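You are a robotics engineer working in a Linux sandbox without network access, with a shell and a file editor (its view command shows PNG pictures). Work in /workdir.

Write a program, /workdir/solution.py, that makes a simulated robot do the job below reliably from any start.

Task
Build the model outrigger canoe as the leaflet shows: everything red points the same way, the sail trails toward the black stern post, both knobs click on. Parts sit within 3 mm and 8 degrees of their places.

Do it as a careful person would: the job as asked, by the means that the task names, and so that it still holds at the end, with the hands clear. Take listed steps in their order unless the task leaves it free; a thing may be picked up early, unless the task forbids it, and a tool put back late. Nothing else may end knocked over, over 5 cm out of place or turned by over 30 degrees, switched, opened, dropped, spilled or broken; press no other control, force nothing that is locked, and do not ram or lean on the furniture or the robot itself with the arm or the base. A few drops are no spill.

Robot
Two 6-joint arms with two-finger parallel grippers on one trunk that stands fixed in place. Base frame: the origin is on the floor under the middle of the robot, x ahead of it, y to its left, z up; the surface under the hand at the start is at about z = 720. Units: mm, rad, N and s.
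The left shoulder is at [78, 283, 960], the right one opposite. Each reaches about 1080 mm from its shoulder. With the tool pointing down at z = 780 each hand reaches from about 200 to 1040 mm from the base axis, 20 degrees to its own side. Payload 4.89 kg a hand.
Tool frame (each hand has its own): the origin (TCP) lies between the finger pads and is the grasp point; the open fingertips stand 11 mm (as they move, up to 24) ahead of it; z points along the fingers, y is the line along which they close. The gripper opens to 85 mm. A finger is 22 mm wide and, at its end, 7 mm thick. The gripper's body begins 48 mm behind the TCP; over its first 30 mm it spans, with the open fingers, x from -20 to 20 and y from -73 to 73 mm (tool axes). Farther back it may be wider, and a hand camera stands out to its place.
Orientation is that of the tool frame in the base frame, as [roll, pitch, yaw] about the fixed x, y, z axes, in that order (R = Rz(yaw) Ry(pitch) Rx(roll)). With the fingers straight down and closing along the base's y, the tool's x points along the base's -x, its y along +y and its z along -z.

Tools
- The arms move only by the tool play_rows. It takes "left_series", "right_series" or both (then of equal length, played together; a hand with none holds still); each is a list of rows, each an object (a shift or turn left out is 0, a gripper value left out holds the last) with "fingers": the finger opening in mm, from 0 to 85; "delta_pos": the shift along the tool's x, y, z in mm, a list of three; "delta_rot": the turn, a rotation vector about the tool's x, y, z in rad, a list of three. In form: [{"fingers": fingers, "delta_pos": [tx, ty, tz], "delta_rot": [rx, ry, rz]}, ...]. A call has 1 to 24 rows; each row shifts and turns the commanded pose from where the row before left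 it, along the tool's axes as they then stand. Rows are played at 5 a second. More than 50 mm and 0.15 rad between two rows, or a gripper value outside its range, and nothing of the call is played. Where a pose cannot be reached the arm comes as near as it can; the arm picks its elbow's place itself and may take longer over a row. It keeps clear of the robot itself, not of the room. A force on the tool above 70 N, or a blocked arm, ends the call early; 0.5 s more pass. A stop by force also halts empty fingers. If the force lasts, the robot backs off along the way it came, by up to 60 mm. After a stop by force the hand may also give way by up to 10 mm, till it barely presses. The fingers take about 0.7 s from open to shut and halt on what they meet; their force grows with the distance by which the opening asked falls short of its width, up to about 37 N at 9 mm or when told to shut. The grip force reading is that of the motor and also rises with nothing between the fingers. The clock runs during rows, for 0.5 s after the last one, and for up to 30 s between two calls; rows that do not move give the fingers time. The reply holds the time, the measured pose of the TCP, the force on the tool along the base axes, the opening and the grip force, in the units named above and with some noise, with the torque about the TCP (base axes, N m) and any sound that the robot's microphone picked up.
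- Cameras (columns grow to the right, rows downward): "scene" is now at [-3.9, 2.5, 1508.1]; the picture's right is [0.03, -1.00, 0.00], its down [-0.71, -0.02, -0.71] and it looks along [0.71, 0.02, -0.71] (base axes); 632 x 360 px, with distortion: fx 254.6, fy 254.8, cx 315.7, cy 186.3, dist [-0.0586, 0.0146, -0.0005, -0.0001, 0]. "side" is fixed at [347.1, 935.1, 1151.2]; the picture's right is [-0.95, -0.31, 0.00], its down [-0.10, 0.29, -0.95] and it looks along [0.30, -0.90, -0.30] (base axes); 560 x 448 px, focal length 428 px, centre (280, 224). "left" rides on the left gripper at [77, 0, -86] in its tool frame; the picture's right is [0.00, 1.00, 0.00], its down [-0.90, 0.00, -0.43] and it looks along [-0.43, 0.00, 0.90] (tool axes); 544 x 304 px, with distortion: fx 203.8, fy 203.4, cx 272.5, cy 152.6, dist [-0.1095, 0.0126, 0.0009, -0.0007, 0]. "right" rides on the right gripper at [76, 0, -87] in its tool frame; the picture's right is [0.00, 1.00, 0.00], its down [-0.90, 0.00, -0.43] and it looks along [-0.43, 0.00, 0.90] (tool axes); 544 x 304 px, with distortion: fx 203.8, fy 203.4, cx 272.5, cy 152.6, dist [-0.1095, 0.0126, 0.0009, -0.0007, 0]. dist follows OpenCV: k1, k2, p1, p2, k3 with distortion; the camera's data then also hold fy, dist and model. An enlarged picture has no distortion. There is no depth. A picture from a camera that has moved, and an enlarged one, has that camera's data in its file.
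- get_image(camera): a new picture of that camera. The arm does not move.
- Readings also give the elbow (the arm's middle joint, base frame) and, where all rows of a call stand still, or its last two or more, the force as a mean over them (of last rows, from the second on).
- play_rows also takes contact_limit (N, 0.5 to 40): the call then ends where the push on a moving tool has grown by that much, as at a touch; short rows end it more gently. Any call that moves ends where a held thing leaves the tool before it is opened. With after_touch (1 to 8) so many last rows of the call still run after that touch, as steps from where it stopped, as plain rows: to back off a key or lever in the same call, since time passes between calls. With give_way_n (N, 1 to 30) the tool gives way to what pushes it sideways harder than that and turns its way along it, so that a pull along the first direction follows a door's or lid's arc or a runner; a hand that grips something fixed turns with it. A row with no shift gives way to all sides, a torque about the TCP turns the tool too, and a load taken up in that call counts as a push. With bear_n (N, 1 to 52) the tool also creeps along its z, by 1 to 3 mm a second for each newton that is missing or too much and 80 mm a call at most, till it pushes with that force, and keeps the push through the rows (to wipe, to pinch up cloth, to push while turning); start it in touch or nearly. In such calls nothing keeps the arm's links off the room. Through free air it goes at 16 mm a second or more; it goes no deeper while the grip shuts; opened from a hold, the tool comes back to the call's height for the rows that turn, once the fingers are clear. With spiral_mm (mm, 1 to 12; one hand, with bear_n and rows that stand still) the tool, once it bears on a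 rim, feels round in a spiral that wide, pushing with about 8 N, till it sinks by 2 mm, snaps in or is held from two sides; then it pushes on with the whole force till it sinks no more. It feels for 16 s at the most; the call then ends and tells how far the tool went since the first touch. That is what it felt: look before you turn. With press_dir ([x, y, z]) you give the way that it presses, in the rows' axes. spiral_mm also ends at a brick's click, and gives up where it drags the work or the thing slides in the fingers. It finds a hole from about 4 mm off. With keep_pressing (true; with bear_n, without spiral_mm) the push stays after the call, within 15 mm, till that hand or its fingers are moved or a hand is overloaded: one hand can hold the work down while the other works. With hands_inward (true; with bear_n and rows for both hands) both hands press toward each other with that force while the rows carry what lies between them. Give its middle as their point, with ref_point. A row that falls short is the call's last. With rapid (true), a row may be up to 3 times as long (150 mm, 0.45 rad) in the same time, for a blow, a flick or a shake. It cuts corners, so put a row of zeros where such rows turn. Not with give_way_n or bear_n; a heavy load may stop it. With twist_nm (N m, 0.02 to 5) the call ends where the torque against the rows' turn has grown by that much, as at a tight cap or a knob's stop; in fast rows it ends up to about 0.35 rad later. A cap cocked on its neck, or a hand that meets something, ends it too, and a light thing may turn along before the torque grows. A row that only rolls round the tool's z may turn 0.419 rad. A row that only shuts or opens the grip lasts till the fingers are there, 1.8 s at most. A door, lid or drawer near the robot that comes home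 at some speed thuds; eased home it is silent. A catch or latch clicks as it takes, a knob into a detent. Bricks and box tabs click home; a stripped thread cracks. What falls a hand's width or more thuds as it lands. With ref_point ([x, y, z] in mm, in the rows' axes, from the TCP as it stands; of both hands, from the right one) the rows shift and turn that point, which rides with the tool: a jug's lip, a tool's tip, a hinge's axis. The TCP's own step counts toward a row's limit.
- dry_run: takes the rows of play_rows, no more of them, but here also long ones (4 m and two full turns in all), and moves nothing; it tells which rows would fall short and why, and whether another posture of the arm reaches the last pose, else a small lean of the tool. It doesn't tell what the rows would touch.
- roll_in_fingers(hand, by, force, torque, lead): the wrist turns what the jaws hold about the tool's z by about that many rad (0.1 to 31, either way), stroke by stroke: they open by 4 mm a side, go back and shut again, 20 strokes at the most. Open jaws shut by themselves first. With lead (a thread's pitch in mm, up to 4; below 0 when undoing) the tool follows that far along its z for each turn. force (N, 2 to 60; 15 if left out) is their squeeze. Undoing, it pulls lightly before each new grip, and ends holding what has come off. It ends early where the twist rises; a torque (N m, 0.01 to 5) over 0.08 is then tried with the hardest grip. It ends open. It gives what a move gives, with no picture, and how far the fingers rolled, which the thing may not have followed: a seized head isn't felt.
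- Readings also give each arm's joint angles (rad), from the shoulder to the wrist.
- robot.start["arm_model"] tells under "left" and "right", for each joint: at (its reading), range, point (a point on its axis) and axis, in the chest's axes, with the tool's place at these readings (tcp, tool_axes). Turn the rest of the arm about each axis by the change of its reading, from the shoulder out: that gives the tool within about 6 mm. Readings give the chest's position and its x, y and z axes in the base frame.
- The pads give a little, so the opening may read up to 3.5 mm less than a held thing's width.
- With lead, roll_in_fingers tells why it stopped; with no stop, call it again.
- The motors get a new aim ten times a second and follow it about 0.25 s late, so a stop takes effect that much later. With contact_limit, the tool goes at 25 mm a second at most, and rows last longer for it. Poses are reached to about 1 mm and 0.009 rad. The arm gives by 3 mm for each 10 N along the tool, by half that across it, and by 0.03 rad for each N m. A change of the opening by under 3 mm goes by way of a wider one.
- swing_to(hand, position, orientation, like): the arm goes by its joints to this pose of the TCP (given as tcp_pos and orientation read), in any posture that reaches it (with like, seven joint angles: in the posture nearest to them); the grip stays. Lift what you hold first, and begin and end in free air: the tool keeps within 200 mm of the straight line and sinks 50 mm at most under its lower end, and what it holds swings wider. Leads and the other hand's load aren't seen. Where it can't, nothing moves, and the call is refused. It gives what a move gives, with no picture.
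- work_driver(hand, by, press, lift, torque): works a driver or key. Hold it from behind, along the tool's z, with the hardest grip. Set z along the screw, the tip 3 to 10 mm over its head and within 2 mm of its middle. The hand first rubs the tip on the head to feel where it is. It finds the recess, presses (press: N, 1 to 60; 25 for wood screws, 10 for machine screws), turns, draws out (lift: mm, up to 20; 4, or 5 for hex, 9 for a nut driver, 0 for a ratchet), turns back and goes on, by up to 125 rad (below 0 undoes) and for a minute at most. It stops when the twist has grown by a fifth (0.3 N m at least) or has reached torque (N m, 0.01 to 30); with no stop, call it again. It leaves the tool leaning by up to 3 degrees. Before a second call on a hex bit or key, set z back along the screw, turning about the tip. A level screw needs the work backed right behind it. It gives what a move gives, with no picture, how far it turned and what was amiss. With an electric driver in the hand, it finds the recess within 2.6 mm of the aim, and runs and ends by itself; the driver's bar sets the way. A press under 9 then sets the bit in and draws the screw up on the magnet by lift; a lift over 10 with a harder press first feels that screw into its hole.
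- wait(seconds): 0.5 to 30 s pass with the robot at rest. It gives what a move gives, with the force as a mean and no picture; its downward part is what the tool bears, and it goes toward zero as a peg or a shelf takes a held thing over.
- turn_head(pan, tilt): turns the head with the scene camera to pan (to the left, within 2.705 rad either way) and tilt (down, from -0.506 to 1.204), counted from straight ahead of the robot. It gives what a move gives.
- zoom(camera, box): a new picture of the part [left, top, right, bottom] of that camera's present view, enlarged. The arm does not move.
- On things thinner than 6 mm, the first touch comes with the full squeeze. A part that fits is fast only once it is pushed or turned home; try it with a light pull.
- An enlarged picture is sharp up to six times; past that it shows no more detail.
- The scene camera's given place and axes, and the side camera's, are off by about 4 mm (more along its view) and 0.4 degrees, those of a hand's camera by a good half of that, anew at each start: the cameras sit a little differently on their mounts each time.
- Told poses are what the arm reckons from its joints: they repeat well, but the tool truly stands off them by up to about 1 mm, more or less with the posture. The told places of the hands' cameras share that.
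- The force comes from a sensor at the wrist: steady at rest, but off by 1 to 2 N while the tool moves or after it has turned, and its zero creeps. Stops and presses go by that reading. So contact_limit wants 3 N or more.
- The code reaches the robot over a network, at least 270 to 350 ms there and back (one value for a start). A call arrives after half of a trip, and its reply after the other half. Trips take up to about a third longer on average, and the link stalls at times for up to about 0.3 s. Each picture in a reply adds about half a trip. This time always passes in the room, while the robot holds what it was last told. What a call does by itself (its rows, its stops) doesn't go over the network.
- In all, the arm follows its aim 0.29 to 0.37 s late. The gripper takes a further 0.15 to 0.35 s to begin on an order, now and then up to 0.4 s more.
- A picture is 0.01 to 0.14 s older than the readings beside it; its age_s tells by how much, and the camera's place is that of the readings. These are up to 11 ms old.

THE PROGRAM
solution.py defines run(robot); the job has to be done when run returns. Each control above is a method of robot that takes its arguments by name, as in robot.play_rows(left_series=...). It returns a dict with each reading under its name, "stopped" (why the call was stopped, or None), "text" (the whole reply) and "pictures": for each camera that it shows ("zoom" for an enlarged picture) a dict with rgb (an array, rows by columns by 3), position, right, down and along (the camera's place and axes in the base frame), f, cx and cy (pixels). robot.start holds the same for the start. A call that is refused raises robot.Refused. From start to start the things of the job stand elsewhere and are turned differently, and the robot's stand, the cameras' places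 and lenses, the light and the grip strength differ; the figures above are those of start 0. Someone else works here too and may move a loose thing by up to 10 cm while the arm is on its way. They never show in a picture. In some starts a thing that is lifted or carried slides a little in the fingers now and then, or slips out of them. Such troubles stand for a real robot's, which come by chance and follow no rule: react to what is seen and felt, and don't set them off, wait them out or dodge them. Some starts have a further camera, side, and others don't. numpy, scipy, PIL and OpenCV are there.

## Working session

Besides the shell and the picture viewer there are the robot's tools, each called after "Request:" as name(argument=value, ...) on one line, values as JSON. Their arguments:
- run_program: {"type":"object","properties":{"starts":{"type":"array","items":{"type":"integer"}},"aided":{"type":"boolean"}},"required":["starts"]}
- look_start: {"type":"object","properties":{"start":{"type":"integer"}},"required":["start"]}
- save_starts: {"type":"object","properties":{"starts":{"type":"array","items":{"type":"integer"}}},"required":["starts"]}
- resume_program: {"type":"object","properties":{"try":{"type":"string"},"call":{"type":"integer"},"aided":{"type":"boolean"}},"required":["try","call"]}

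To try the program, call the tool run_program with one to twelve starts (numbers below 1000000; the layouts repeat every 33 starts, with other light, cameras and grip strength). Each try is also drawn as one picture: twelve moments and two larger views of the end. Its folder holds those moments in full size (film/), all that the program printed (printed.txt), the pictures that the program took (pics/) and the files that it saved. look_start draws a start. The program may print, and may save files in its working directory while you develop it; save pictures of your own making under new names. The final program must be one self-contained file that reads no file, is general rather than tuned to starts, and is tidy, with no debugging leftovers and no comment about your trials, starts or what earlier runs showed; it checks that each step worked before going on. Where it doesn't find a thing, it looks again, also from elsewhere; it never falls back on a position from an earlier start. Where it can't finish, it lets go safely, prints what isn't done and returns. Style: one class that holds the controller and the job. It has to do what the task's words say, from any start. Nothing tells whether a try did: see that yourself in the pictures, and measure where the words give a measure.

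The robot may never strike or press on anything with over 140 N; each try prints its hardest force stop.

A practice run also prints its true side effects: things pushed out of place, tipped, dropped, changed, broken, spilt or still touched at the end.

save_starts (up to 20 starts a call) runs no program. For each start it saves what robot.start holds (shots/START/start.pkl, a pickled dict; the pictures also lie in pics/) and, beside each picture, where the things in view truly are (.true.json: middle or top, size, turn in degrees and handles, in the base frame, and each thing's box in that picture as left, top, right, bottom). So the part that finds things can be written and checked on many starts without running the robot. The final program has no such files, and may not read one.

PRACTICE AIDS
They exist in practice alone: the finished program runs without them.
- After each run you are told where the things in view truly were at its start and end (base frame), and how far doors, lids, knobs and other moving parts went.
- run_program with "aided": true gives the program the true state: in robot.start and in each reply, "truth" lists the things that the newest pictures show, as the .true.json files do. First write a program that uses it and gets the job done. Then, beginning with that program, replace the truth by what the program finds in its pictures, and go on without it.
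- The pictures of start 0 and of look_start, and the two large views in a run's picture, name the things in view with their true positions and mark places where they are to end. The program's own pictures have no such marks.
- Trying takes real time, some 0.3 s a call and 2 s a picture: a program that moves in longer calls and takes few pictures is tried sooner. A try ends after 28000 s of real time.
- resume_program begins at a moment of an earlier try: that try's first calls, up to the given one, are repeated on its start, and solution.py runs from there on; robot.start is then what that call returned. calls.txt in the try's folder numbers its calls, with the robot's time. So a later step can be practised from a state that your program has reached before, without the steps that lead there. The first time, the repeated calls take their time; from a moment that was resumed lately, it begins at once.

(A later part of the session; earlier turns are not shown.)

Request:
run_program(starts=[152,154,155,156,157,158,159,160,161,162,196,165])

```text
start 152: the program ran to its end; ended at 678 s after 295 calls; force stops 0; side effects: none; picture: runs/031_start152/film.png
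truly, at the start (base frame, mm): outrigger float middle [954.0, -354.0, 731.0], turned -1.0 degrees; strut middle [927.0, 170.0, 743.0], turned -126.0 degrees; boom middle [645.0, -228.0, 725.0], turned 89.0 degrees; strut middle [637.0, 349.0, 743.0], turned 176.0 degrees; boom middle [811.0, -284.0, 725.0], turned -89.0 degrees; canoe seat middle [969.0, -252.0, 724.0], turned 37.0 degrees; prow board middle [601.0, 200.0, 726.0], turned 36.0 degrees; stern post middle [853.0, 349.0, 779.0], turned -91.0 degrees; mast middle [743.0, 365.0, 777.0], turned -91.0 degrees; sail middle [913.0, 366.0, 855.0], turned -91.0 degrees; boom knob middle [917.0, -87.0, 728.0], turned -170.0 degrees; boom knob middle [667.0, -301.0, 728.0], turned 56.0 degrees; parts block middle [803.0, 365.0, 746.0], turned -91.0 degrees
truly, at the end (base frame, mm): outrigger float middle [720.0, 0.0, 755.0], turned -90.0 degrees; strut middle [721.0, 90.0, 777.0], turned 142.0 degrees; boom middle [778.0, 90.0, 793.0], turned 90.0 degrees; strut middle [720.0, -50.0, 777.0], turned 150.0 degrees; boom middle [778.0, -50.0, 793.0], turned -90.0 degrees; canoe seat middle [835.0, 46.0, 792.0], turned 90.0 degrees; prow board middle [835.0, -154.0, 798.0], turned -90.0 degrees; stern post middle [835.0, 185.0, 825.0], turned -90.0 degrees; mast middle [836.0, -4.0, 817.0], turned -135.0 degrees; sail middle [838.0, 47.0, 948.0], turned -92.0 degrees; boom knob middle [835.0, -50.0, 807.0], turned -176.0 degrees; boom knob middle [835.0, 90.0, 807.0], turned 88.0 degrees; pink coral middle [709.0, -523.0, 753.0], turned -90.0 degrees; ballast weight middle [690.0, -615.0, 728.0], turned -90.0 degrees; green coral middle [709.0, -467.0, 749.0], turned -90.0 degrees; yellow coral middle [763.0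, -523.0, 761.0], turned -40.0 degrees
the canoe is built

start 154: the program ran to its end; ended at 723 s after 331 calls; force stops 0; side effects: none; picture: runs/031_start154/film.png
truly, at the start (base frame, mm): outrigger float middle [597.0, -266.0, 731.0], turned 14.0 degrees; strut middle [444.0, 470.0, 743.0], turned -69.0 degrees; boom middle [730.0, -121.0, 725.0], turned -110.0 degrees; strut middle [766.0, 348.0, 727.0], turned 21.0 degrees; boom middle [657.0, -182.0, 725.0], turned -93.0 degrees; canoe seat middle [892.0, -225.0, 724.0], turned 167.0 degrees; prow board middle [524.0, 373.0, 726.0], turned -42.0 degrees; stern post middle [800.0, 446.0, 779.0], turned -73.0 degrees; mast middle [690.0, 429.0, 777.0], turned -73.0 degrees; sail middle [852.0, 481.0, 855.0], turned -73.0 degrees; boom knob middle [618.0, -124.0, 728.0], turned 41.0 degrees; boom knob middle [821.0, -5.0, 728.0], turned 156.0 degrees; parts block middle [748.0, 446.0, 746.0], turned -73.0 degrees; canoe hull middle [685.0, 120.0, 764.0], turned -90.0 degrees
truly, at the end (base frame, mm): outrigger float middle [620.0, 100.0, 755.0], turned -90.0 degrees; strut middle [620.0, 50.0, 777.0], turned -127.0 degrees; boom middle [678.0, 50.0, 793.0], turned 90.0 degrees; strut middle [621.0, 190.0, 777.0], turned 133.0 degrees; boom middle [678.0, 189.0, 793.0], turned -90.0 degrees; canoe seat middle [735.0, 145.0, 792.0], turned 90.0 degrees; prow board middle [735.0, -55.0, 798.0], turned -90.0 degrees; stern post middle [735.0, 284.0, 825.0], turned -90.0 degrees; mast middle [736.0, 96.0, 817.0], turned -107.0 degrees; sail middle [737.0, 146.0, 948.0], turned -90.0 degrees; boom knob middle [735.0, 190.0, 807.0], turned 143.0 degrees; boom knob middle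 [735.0, 50.0, 807.0], turned 170.0 degrees; ballast weight middle [590.0, -515.0, 728.0], turned -90.0 degrees; pink coral middle [609.0, -423.0, 753.0], turned -90.0 degrees; top knob middle [690.0, -515.0, 737.0], turned -90.0 degrees; yellow coral middle [663.0, -423.0, 761.0], turned -40.0 degrees
the canoe is built

start 155: the program ran to its end; ended at 698 s after 286 calls; force stops 0; side effects: none; picture: runs/031_start155/film.png
truly, at the start (base frame, mm): outrigger float middle [787.0, -430.0, 731.0], turned -177.0 degrees; strut middle [674.0, 277.0, 743.0], turned 179.0 degrees; boom middle [765.0, -259.0, 725.0], turned -91.0 degrees; strut middle [812.0, 411.0, 743.0], turned -174.0 degrees; boom middle [591.0, -223.0, 725.0], turned 88.0 degrees; canoe seat middle [987.0, -427.0, 724.0], turned 84.0 degrees; prow board middle [602.0, 221.0, 726.0], turned -56.0 degrees; stern post middle [868.0, 250.0, 779.0], turned -96.0 degrees; mast middle [761.0, 277.0, 777.0], turned -96.0 degrees; sail middle [930.0, 262.0, 855.0], turned -96.0 degrees; boom knob middle [910.0, -143.0, 728.0], turned -128.0 degrees; boom knob middle [932.0, -197.0, 728.0], turned 124.0 degrees; parts block middle [820.0, 270.0, 746.0], turned -96.0 degrees
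truly, at the end (base frame, mm): outrigger float middle [720.0, -50.0, 755.0], turned -90.0 degrees; strut middle [721.0, 40.0, 777.0], turned 92.0 degrees; boom middle [777.0, -100.0, 793.0], turned -90.0 degrees; strut middle [720.0, -100.0, 777.0], turned 140.0 degrees; boom middle [778.0, 40.0, 793.0], turned 90.0 degrees; canoe seat middle [835.0, -4.0, 792.0], turned 90.0 degrees; prow board middle [835.0, -204.0, 798.0], turned -90.0 degrees; stern post middle [835.0, 135.0, 825.0], turned -90.0 degrees; mast middle [834.0, -54.0, 817.0], turned -136.0 degrees; sail middle [833.0, -3.0, 947.0], turned -89.0 degrees; boom knob middle [835.0, -100.0, 807.0], turned -115.0 degrees; boom knob middle [835.0, 40.0, 807.0], turned 83.0 degrees; pink coral middle [709.0, -573.0, 753.0], turned -90.0 degrees; green coral middle [709.0, -517.0, 749.0], turned -90.0 degrees; ballast weight middle [690.0, -665.0, 728.0], turned -90.0 degrees; yellow coral middle [763.0, -573.0, 761.0], turned -40.0 degrees
the canoe is built

start 156: the program ran to its end; ended at 691 s after 311 calls; force stops 0; side effects: none; picture: runs/031_start156/film.png
truly, at the start (base frame, mm): outrigger float middle [685.0, -350.0, 731.0], turned 3.0 degrees; strut middle [414.0, 285.0, 743.0], turned 98.0 degrees; boom middle [561.0, -182.0, 725.0], turned 165.0 degrees; strut middle [727.0, 468.0, 743.0], turned 113.0 degrees; boom middle [692.0, -247.0, 725.0], turned -83.0 degrees; canoe seat middle [959.0, -284.0, 724.0], turned 122.0 degrees; prow board middle [491.0, 219.0, 726.0], turned -81.0 degrees; stern post middle [806.0, 293.0, 779.0], turned -96.0 degrees; mast middle [699.0, 320.0, 777.0], turned -96.0 degrees; sail middle [868.0, 304.0, 855.0], turned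 -96.0 degrees; boom knob middle [887.0, -182.0, 728.0], turned 22.0 degrees; boom knob middle [866.0, -341.0, 728.0], turned -63.0 degrees; parts block middle [758.0, 313.0, 746.0], turned -96.0 degrees; canoe hull middle [735.0, 20.0, 764.0], turned -90.0 degrees
truly, at the end (base frame, mm): outrigger float middle [671.0, 0.0, 755.0], turned -90.0 degrees; strut middle [671.0, 89.0, 777.0], turned -154.0 degrees; boom middle [728.0, 89.0, 793.0], turned 90.0 degrees; strut middle [671.0, -51.0, 777.0], turned 66.0 degrees; boom middle [728.0, -50.0, 793.0], turned -90.0 degrees; canoe seat middle [786.0, 46.0, 792.0], turned 90.0 degrees; prow board middle [785.0, -154.0, 798.0], turned -90.0 degrees; stern post middle [785.0, 184.0, 825.0], turned -90.0 degrees; mast middle [785.0, -4.0, 817.0], turned -120.0 degrees; sail middle [785.0, 45.0, 948.0], turned -89.0 degrees; boom knob middle [785.0, -50.0, 807.0], turned 36.0 degrees; boom knob middle [785.0, 90.0, 807.0], turned -117.0 degrees; pink coral middle [659.0, -523.0, 753.0], turned -90.0 degrees; ballast weight middle [640.0, -615.0, 728.0], turned -90.0 degrees; green coral middle [659.0, -467.0, 749.0], turned -90.0 degrees; yellow coral middle [713.0, -523.0, 761.0], turned -40.0 degrees
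the canoe is built

start 157: the program ran to its end; ended at 1383 s after 486 calls; force stops 0; side effects: none; picture: runs/031_start157/film.png
truly, at the start (base frame, mm): outrigger float middle [940.0, -335.0, 731.0], turned 6.0 degrees; strut middle [803.0, 277.0, 743.0], turned -175.0 degrees; boom middle [592.0, -101.0, 725.0], turned -30.0 degrees; strut middle [597.0, 388.0, 743.0], turned -67.0 degrees; boom middle [690.0, -280.0, 725.0], turned 72.0 degrees; canoe seat middle [1004.0, -257.0, 724.0], turned -27.0 degrees; prow board middle [645.0, 199.0, 726.0], turned 154.0 degrees; stern post middle [852.0, 357.0, 779.0], turned -90.0 degrees; mast middle [742.0, 372.0, 777.0], turned -90.0 degrees; sail middle [912.0, 375.0, 855.0], turned -90.0 degrees; boom knob middle [760.0, -213.0, 728.0], turned 71.0 degrees; boom knob middle [724.0, -395.0, 728.0], turned 36.0 degrees; canoe hull middle [785.0, 20.0, 764.0], turned -90.0 degrees; parts block middle [802.0, 372.0, 746.0], turned -90.0 degrees
truly, at the end (base frame, mm): outrigger float middle [720.0, 0.0, 755.0], turned -90.0 degrees; strut middle [720.0, -50.0, 777.0], turned 172.0 degrees; boom middle [778.0, 90.0, 793.0], turned -90.0 degrees; strut middle [721.0, 90.0, 777.0], turned -51.0 degrees; boom middle [778.0, -50.0, 793.0], turned 90.0 degrees; canoe seat middle [835.0, 46.0, 792.0], turned -90.0 degrees; prow board middle [835.0, -154.0, 798.0], turned -90.0 degrees; stern post middle [836.0, 185.0, 825.0], turned -90.0 degrees; mast middle [835.0, -4.0, 817.0], turned -135.0 degrees; sail middle [836.0, 47.0, 947.0], turned -91.0 degrees; boom knob middle [836.0, 90.0, 807.0], turned 113.0 degrees; boom knob middle [835.0, -50.0, 807.0], turned -27.0 degrees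; pink coral middle [709.0, -523.0, 753.0], turned -90.0 degrees; ballast weight middle [690.0, -615.0, 728.0], turned -90.0 degrees; green coral middle [709.0, -467.0, 749.0], turned -90.0 degrees; yellow coral middle [763.0, -523.0, 761.0], turned -40.0 degrees
the right hand was stopped in row 12 (right hand): the held thing left the tool; the commanded pose is now the measured one
the knob has slipped
no camera can be brought to look there
the canoe is built

start 158: the program ran to its end; ended at 1676 s after 494 calls; force stops 0; side effects: none; picture: runs/031_start158/film.png
truly, at the start (base frame, mm): outrigger float middle [602.0, -392.0, 731.0], turned -178.0 degrees; strut middle [913.0, 84.0, 743.0], turned -118.0 degrees; boom middle [944.0, -457.0, 725.0], turned -5.0 degrees; strut middle [924.0, 148.0, 743.0], turned 37.0 degrees; boom middle [581.0, -248.0, 725.0], turned 167.0 degrees; canoe seat middle [927.0, -214.0, 724.0], turned -78.0 degrees; prow board middle [1063.0, 193.0, 726.0], turned -123.0 degrees; stern post middle [767.0, 242.0, 779.0], turned -91.0 degrees; mast middle [657.0, 259.0, 777.0], turned -91.0 degrees; sail middle [827.0, 259.0, 855.0], turned -91.0 degrees; boom knob middle [833.0, -426.0, 728.0], turned -24.0 degrees; boom knob middle [760.0, -302.0, 728.0], turned 126.0 degrees; parts block middle [717.0, 258.0, 746.0], turned -91.0 degrees
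truly, at the end (base frame, mm): outrigger float middle [720.0, -100.0, 755.0], turned -90.0 degrees; strut middle [721.0, -10.0, 777.0], turned 153.0 degrees; boom middle [777.0, -150.0, 793.0], turned 90.0 degrees; strut middle [720.0, -150.0, 777.0], turned -4.0 degrees; boom middle [778.0, -11.0, 793.0], turned 90.0 degrees; canoe seat middle [927.0, -214.0, 724.0], turned -78.0 degrees; prow board middle [1063.0, 193.0, 726.0], turned -123.0 degrees; stern post middle [767.0, 242.0, 779.0], turned -91.0 degrees; mast middle [657.0, 259.0, 777.0], turned -91.0 degrees; sail middle [827.0, 259.0, 855.0], turned -91.0 degrees; boom knob middle [835.0, -150.0, 807.0], turned 1.0 degrees; boom knob middle [835.0, -10.0, 807.0], turned 25.0 degrees; pink coral middle [709.0, -623.0, 753.0], turned -90.0 degrees; green coral middle [709.0, -567.0, 749.0], turned -90.0 degrees; ballast weight middle [690.0, -715.0, 728.0], turned -90.0 degrees; yellow coral middle [763.0, -623.0, 761.0], turned -40.0 degrees
no grip reaches the seat
no grip reaches the seat
no grip reaches the seat
no grip reaches the seat
no grip reaches the seat
no grip reaches the seat
not built in: seat, prow board, stern post, mast, sail

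start 159: the program ran to its end; ended at 672 s after 288 calls; force stops 0; side effects: none; picture: runs/031_start159/film.png
truly, at the start (base frame, mm): outrigger float middle [850.0, -405.0, 731.0], turned 0.0 degrees; strut middle [701.0, 112.0, 743.0], turned -117.0 degrees; boom middle [625.0, -101.0, 725.0], turned -10.0 degrees; strut middle [977.0, 173.0, 743.0], turned -60.0 degrees; boom middle [834.0, -336.0, 725.0], turned 65.0 degrees; canoe seat middle [802.0, -261.0, 724.0], turned -94.0 degrees; prow board middle [611.0, 111.0, 726.0], turned -84.0 degrees; stern post middle [868.0, 312.0, 779.0], turned -92.0 degrees; mast middle [758.0, 330.0, 777.0], turned -92.0 degrees; sail middle [928.0, 328.0, 855.0], turned -92.0 degrees; boom knob middle [933.0, -452.0, 728.0], turned 160.0 degrees; boom knob middle [969.0, -209.0, 728.0], turned -179.0 degrees; parts block middle [818.0, 328.0, 746.0], turned -92.0 degrees
truly, at the end (base frame, mm): outrigger float middle [770.0, -50.0, 755.0], turned -90.0 degrees; strut middle [770.0, -99.0, 777.0], turned -127.0 degrees; boom middle [828.0, 40.0, 793.0], turned 90.0 degrees; strut middle [770.0, 40.0, 777.0], turned -131.0 degrees; boom middle [827.0, -100.0, 793.0], turned 90.0 degrees; canoe seat middle [885.0, -4.0, 792.0], turned -90.0 degrees; prow board middle [885.0, -204.0, 798.0], turned -90.0 degrees; stern post middle [885.0, 135.0, 825.0], turned -90.0 degrees; mast middle [885.0, -54.0, 817.0], turned -149.0 degrees; sail middle [884.0, -5.0, 948.0], turned -90.0 degrees; boom knob middle [885.0, 40.0, 807.0], turned -123.0 degrees; boom knob middle [885.0, -100.0, 807.0], turned 176.0 degrees; pink coral middle [759.0, -573.0, 753.0], turned -90.0 degrees; green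 coral middle [759.0, -517.0, 749.0], turned -90.0 degrees; ballast weight middle [740.0, -665.0, 728.0], turned -90.0 degrees; yellow coral middle [813.0, -573.0, 761.0], turned -40.0 degrees
the canoe is built

start 160: the program ran to its end; ended at 557 s after 263 calls; force stops 0; side effects: none; picture: runs/031_start160/film.png
truly, at the start (base frame, mm): outrigger float middle [820.0, -711.0, 731.0], turned -2.0 degrees; strut middle [607.0, -106.0, 727.0], turned 10.0 degrees; boom middle [673.0, -593.0, 725.0], turned -87.0 degrees; strut middle [968.0, -46.0, 743.0], turned -69.0 degrees; boom middle [617.0, -671.0, 725.0], turned -90.0 degrees; canoe seat middle [836.0, -604.0, 724.0], turned 167.0 degrees; prow board middle [470.0, -232.0, 726.0], turned 157.0 degrees; stern post middle [774.0, 2.0, 779.0], turned -81.0 degrees; mast middle [663.0, 1.0, 777.0], turned -81.0 degrees; sail middle [831.0, 29.0, 855.0], turned -81.0 degrees; boom knob middle [577.0, -442.0, 728.0], turned -109.0 degrees; boom knob middle [739.0, -549.0, 728.0], turned 48.0 degrees; parts block middle [722.0, 10.0, 746.0], turned -81.0 degrees; green coral middle [659.0, -817.0, 749.0], turned -90.0 degrees; canoe hull middle [735.0, -330.0, 764.0], turned -90.0 degrees; purple coral middle [713.0, -818.0, 757.0], turned -90.0 degrees
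truly, at the end (base frame, mm): outrigger float middle [669.0, -350.0, 755.0], turned -90.0 degrees; strut middle [669.0, -260.0, 777.0], turned -15.0 degrees; boom middle [727.0, -260.0, 793.0], turned -90.0 degrees; strut middle [669.0, -400.0, 777.0], turned -169.0 degrees; boom middle [727.0, -400.0, 793.0], turned -90.0 degrees; canoe seat middle [785.0, -304.0, 792.0], turned -90.0 degrees; prow board middle [785.0, -504.0, 798.0], turned -90.0 degrees; stern post middle [785.0, -165.0, 825.0], turned -90.0 degrees; mast middle [785.0, -354.0, 817.0], turned -118.0 degrees; sail middle [784.0, -305.0, 948.0], turned -90.0 degrees; boom knob middle [785.0, -400.0, 807.0], turned -94.0 degrees; boom knob middle [785.0, -260.0, 807.0], turned 50.0 degrees; green coral middle [659.0, -817.0, 749.0], turned -90.0 degrees; purple coral middle [713.0, -818.0, 757.0], turned -90.0 degrees; pink coral middle [659.0, -873.0, 753.0], turned -90.0 degrees; pink coral middle [767.0, -817.0, 753.0], turned -40.0 degrees
the canoe is built

start 161: the program ran to its end; ended at 693 s after 310 calls; force stops 0; side effects: none; picture: runs/031_start161/film.png
truly, at the start (base frame, mm): outrigger float middle [750.0, -455.0, 731.0], turned 0.0 degrees; strut middle [664.0, 360.0, 743.0], turned 1.0 degrees; boom middle [722.0, -336.0, 725.0], turned -92.0 degrees; strut middle [1019.0, 170.0, 743.0], turned 128.0 degrees; boom middle [554.0, -350.0, 725.0], turned 114.0 degrees; canoe seat middle [894.0, -346.0, 724.0], turned -170.0 degrees; prow board middle [737.0, 138.0, 726.0], turned 172.0 degrees; stern post middle [795.0, 220.0, 779.0], turned -90.0 degrees; mast middle [685.0, 235.0, 777.0], turned -90.0 degrees; sail middle [855.0, 238.0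, 855.0], turned -90.0 degrees; boom knob middle [883.0, -205.0, 728.0], turned 129.0 degrees; boom knob middle [766.0, -383.0, 728.0], turned -74.0 degrees; canoe hull middle [735.0, -80.0, 764.0], turned -90.0 degrees; parts block middle [745.0, 235.0, 746.0], turned -90.0 degrees
truly, at the end (base frame, mm): outrigger float middle [670.0, -100.0, 755.0], turned -90.0 degrees; strut middle [670.0, -150.0, 777.0], turned -43.0 degrees; boom middle [728.0, -10.0, 793.0], turned -90.0 degrees; strut middle [670.0, -10.0, 777.0], turned 107.0 degrees; boom middle [728.0, -150.0, 793.0], turned 90.0 degrees; canoe seat middle [785.0, -54.0, 792.0], turned -90.0 degrees; prow board middle [785.0, -254.0, 798.0], turned -90.0 degrees; stern post middle [785.0, 85.0, 825.0], turned -90.0 degrees; mast middle [786.0, -104.0, 817.0], turned -136.0 degrees; sail middle [785.0, -53.0, 947.0], turned -89.0 degrees; boom knob middle [785.0, -150.0, 807.0], turned 149.0 degrees; boom knob middle [785.0, -10.0, 807.0], turned -66.0 degrees; pink coral middle [659.0, -623.0, 753.0], turned -90.0 degrees; green coral middle [659.0, -567.0, 749.0], turned -90.0 degrees; yellow coral middle [713.0, -623.0, 761.0], turned -40.0 degrees; ballast weight middle [640.0, -715.0, 728.0], turned -90.0 degrees
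the canoe is built

start 162: the program ran to its end; ended at 823 s after 346 calls; force stops 0; side effects: none; picture: runs/031_start162/film.png
truly, at the start (base frame, mm): outrigger float middle [565.0, -409.0, 731.0], turned -167.0 degrees; strut middle [801.0, 398.0, 743.0], turned 0.0 degrees; boom middle [468.0, -205.0, 725.0], turned -32.0 degrees; strut middle [520.0, 391.0, 743.0], turned -99.0 degrees; boom middle [658.0, -325.0, 725.0], turned -91.0 degrees; canoe seat middle [1000.0, -314.0, 724.0], turned 96.0 degrees; prow board middle [947.0, 239.0, 726.0], turned -172.0 degrees; stern post middle [733.0, 241.0, 779.0], turned -89.0 degrees; mast middle [623.0, 254.0, 777.0], turned -89.0 degrees; sail middle [793.0, 260.0, 855.0], turned -89.0 degrees; boom knob middle [842.0, -424.0, 728.0], turned 120.0 degrees; boom knob middle [800.0, -274.0, 728.0], turned 103.0 degrees; canoe hull middle [685.0, -30.0, 764.0], turned -90.0 degrees; parts block middle [683.0, 255.0, 746.0], turned -89.0 degrees
truly, at the end (base frame, mm): outrigger float middle [620.0, -50.0, 755.0], turned -90.0 degrees; strut middle [620.0, -100.0, 777.0], turned -47.0 degrees; boom middle [677.0, 40.0, 793.0], turned -90.0 degrees; strut middle [620.0, 41.0, 777.0], turned -14.0 degrees; boom middle [677.0, -100.0, 793.0], turned -90.0 degrees; canoe seat middle [736.0, -4.0, 792.0], turned 90.0 degrees; prow board middle [735.0, -204.0, 798.0], turned -90.0 degrees; stern post middle [735.0, 135.0, 825.0], turned -90.0 degrees; mast middle [735.0, -54.0, 817.0], turned -105.0 degrees; sail middle [736.0, -3.0, 947.0], turned -90.0 degrees; boom knob middle [735.0, -100.0, 807.0], turned 151.0 degrees; boom knob middle [735.0, 40.0, 807.0], turned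 25.0 degrees; pink coral middle [609.0, -573.0, 753.0], turned -90.0 degrees; green coral middle [609.0, -517.0, 749.0], turned -90.0 degrees; ballast weight middle [590.0, -665.0, 728.0], turned -90.0 degrees; yellow coral middle [663.0, -573.0, 761.0], turned -40.0 degrees
the fingers did not get hold of the seat
the canoe is built

start 196: the program ran to its end; ended at 665 s after 278 calls; force stops 0; side effects: none; picture: runs/031_start196/film.png
truly, at the start (base frame, mm): outrigger float middle [701.0, -259.0, 731.0], turned 173.0 degrees; strut middle [1002.0, 382.0, 743.0], turned -156.0 degrees; boom middle [588.0, -180.0, 725.0], turned -95.0 degrees; strut middle [820.0, 299.0, 743.0], turned -163.0 degrees; boom middle [817.0, 3.0, 725.0], turned -169.0 degrees; canoe seat middle [827.0, -120.0, 724.0], turned 108.0 degrees; prow board middle [457.0, 362.0, 726.0], turned -139.0 degrees; stern post middle [796.0, 430.0, 779.0], turned -89.0 degrees; mast middle [685.0, 442.0, 777.0], turned -89.0 degrees; sail middle [855.0, 450.0, 855.0], turned -89.0 degrees; boom knob middle [587.0, -117.0, 728.0], turned -25.0 degrees; boom knob middle [899.0, -167.0, 728.0], turned 23.0 degrees; parts block middle [745.0, 444.0, 746.0], turned -89.0 degrees; green coral middle [609.0, -367.0, 749.0], turned -90.0 degrees; purple coral middle [663.0, -367.0, 757.0], turned -90.0 degrees
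truly, at the end (base frame, mm): outrigger float middle [620.0, 100.0, 755.0], turned -90.0 degrees; strut middle [620.0, 190.0, 777.0], turned 172.0 degrees; boom middle [677.0, 190.0, 793.0], turned -90.0 degrees; strut middle [620.0, 50.0, 777.0], turned 170.0 degrees; boom middle [678.0, 50.0, 793.0], turned 90.0 degrees; canoe seat middle [735.0, 146.0, 792.0], turned 90.0 degrees; prow board middle [735.0, -53.0, 798.0], turned -90.0 degrees; stern post middle [735.0, 285.0, 825.0], turned -90.0 degrees; mast middle [735.0, 96.0, 817.0], turned -120.0 degrees; sail middle [736.0, 145.0, 948.0], turned -90.0 degrees; boom knob middle [735.0, 190.0, 807.0], turned 101.0 degrees; boom knob middle [735.0, 50.0, 807.0], turned -19.0 degrees; ballast weight middle [590.0, -515.0, 728.0], turned -90.0 degrees; pink coral middle [609.0, -423.0, 753.0], turned -90.0 degrees; top knob middle [690.0, -515.0, 737.0], turned -90.0 degrees; yellow coral middle [663.0, -423.0, 761.0], turned -40.0 degrees
the canoe is built

start 165: the program ran to its end; ended at 747 s after 308 calls; force stops 0; side effects: none; picture: runs/031_start165/film.png
truly, at the start (base frame, mm): outrigger float middle [696.0, -321.0, 731.0], turned -18.0 degrees; boom middle [928.0, -233.0, 725.0], turned -170.0 degrees; strut middle [684.0, 289.0, 743.0], turned -62.0 degrees; boom middle [592.0, -215.0, 725.0], turned -72.0 degrees; canoe seat middle [804.0, -155.0, 724.0], turned 102.0 degrees; prow board middle [473.0, 249.0, 726.0], turned 79.0 degrees; stern post middle [795.0, 370.0, 779.0], turned -90.0 degrees; mast middle [685.0, 385.0, 777.0], turned -90.0 degrees; sail middle [855.0, 388.0, 855.0], turned -90.0 degrees; boom knob middle [865.0, -88.0, 728.0],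 turned 19.0 degrees; boom knob middle [867.0, -272.0, 728.0], turned -44.0 degrees; parts block middle [745.0, 385.0, 746.0], turned -90.0 degrees; canoe hull middle [735.0, 70.0, 764.0], turned -90.0 degrees
truly, at the end (base frame, mm): outrigger float middle [670.0, 50.0, 755.0], turned -90.0 degrees; strut middle [670.0, 139.0, 777.0], turned -96.0 degrees; boom middle [728.0, -1.0, 793.0], turned -90.0 degrees; strut middle [671.0, 0.0, 777.0], turned -92.0 degrees; boom middle [728.0, 139.0, 793.0], turned -90.0 degrees; canoe seat middle [786.0, 96.0, 792.0], turned 90.0 degrees; prow board middle [786.0, -105.0, 798.0], turned -90.0 degrees; stern post middle [785.0, 234.0, 825.0], turned -90.0 degrees; mast middle [785.0, 46.0, 817.0], turned -119.0 degrees; sail middle [784.0, 95.0, 948.0], turned -89.0 degrees; boom knob middle [785.0, 0.0, 807.0], turned 38.0 degrees; boom knob middle [785.0, 140.0, 807.0], turned -82.0 degrees; ballast weight middle [640.0, -565.0, 728.0], turned -90.0 degrees; pink coral middle [659.0, -473.0, 753.0], turned -90.0 degrees; green coral middle [659.0, -417.0, 749.0], turned -90.0 degrees; yellow coral middle [713.0, -473.0, 761.0], turned -40.0 degrees
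the canoe is built
```

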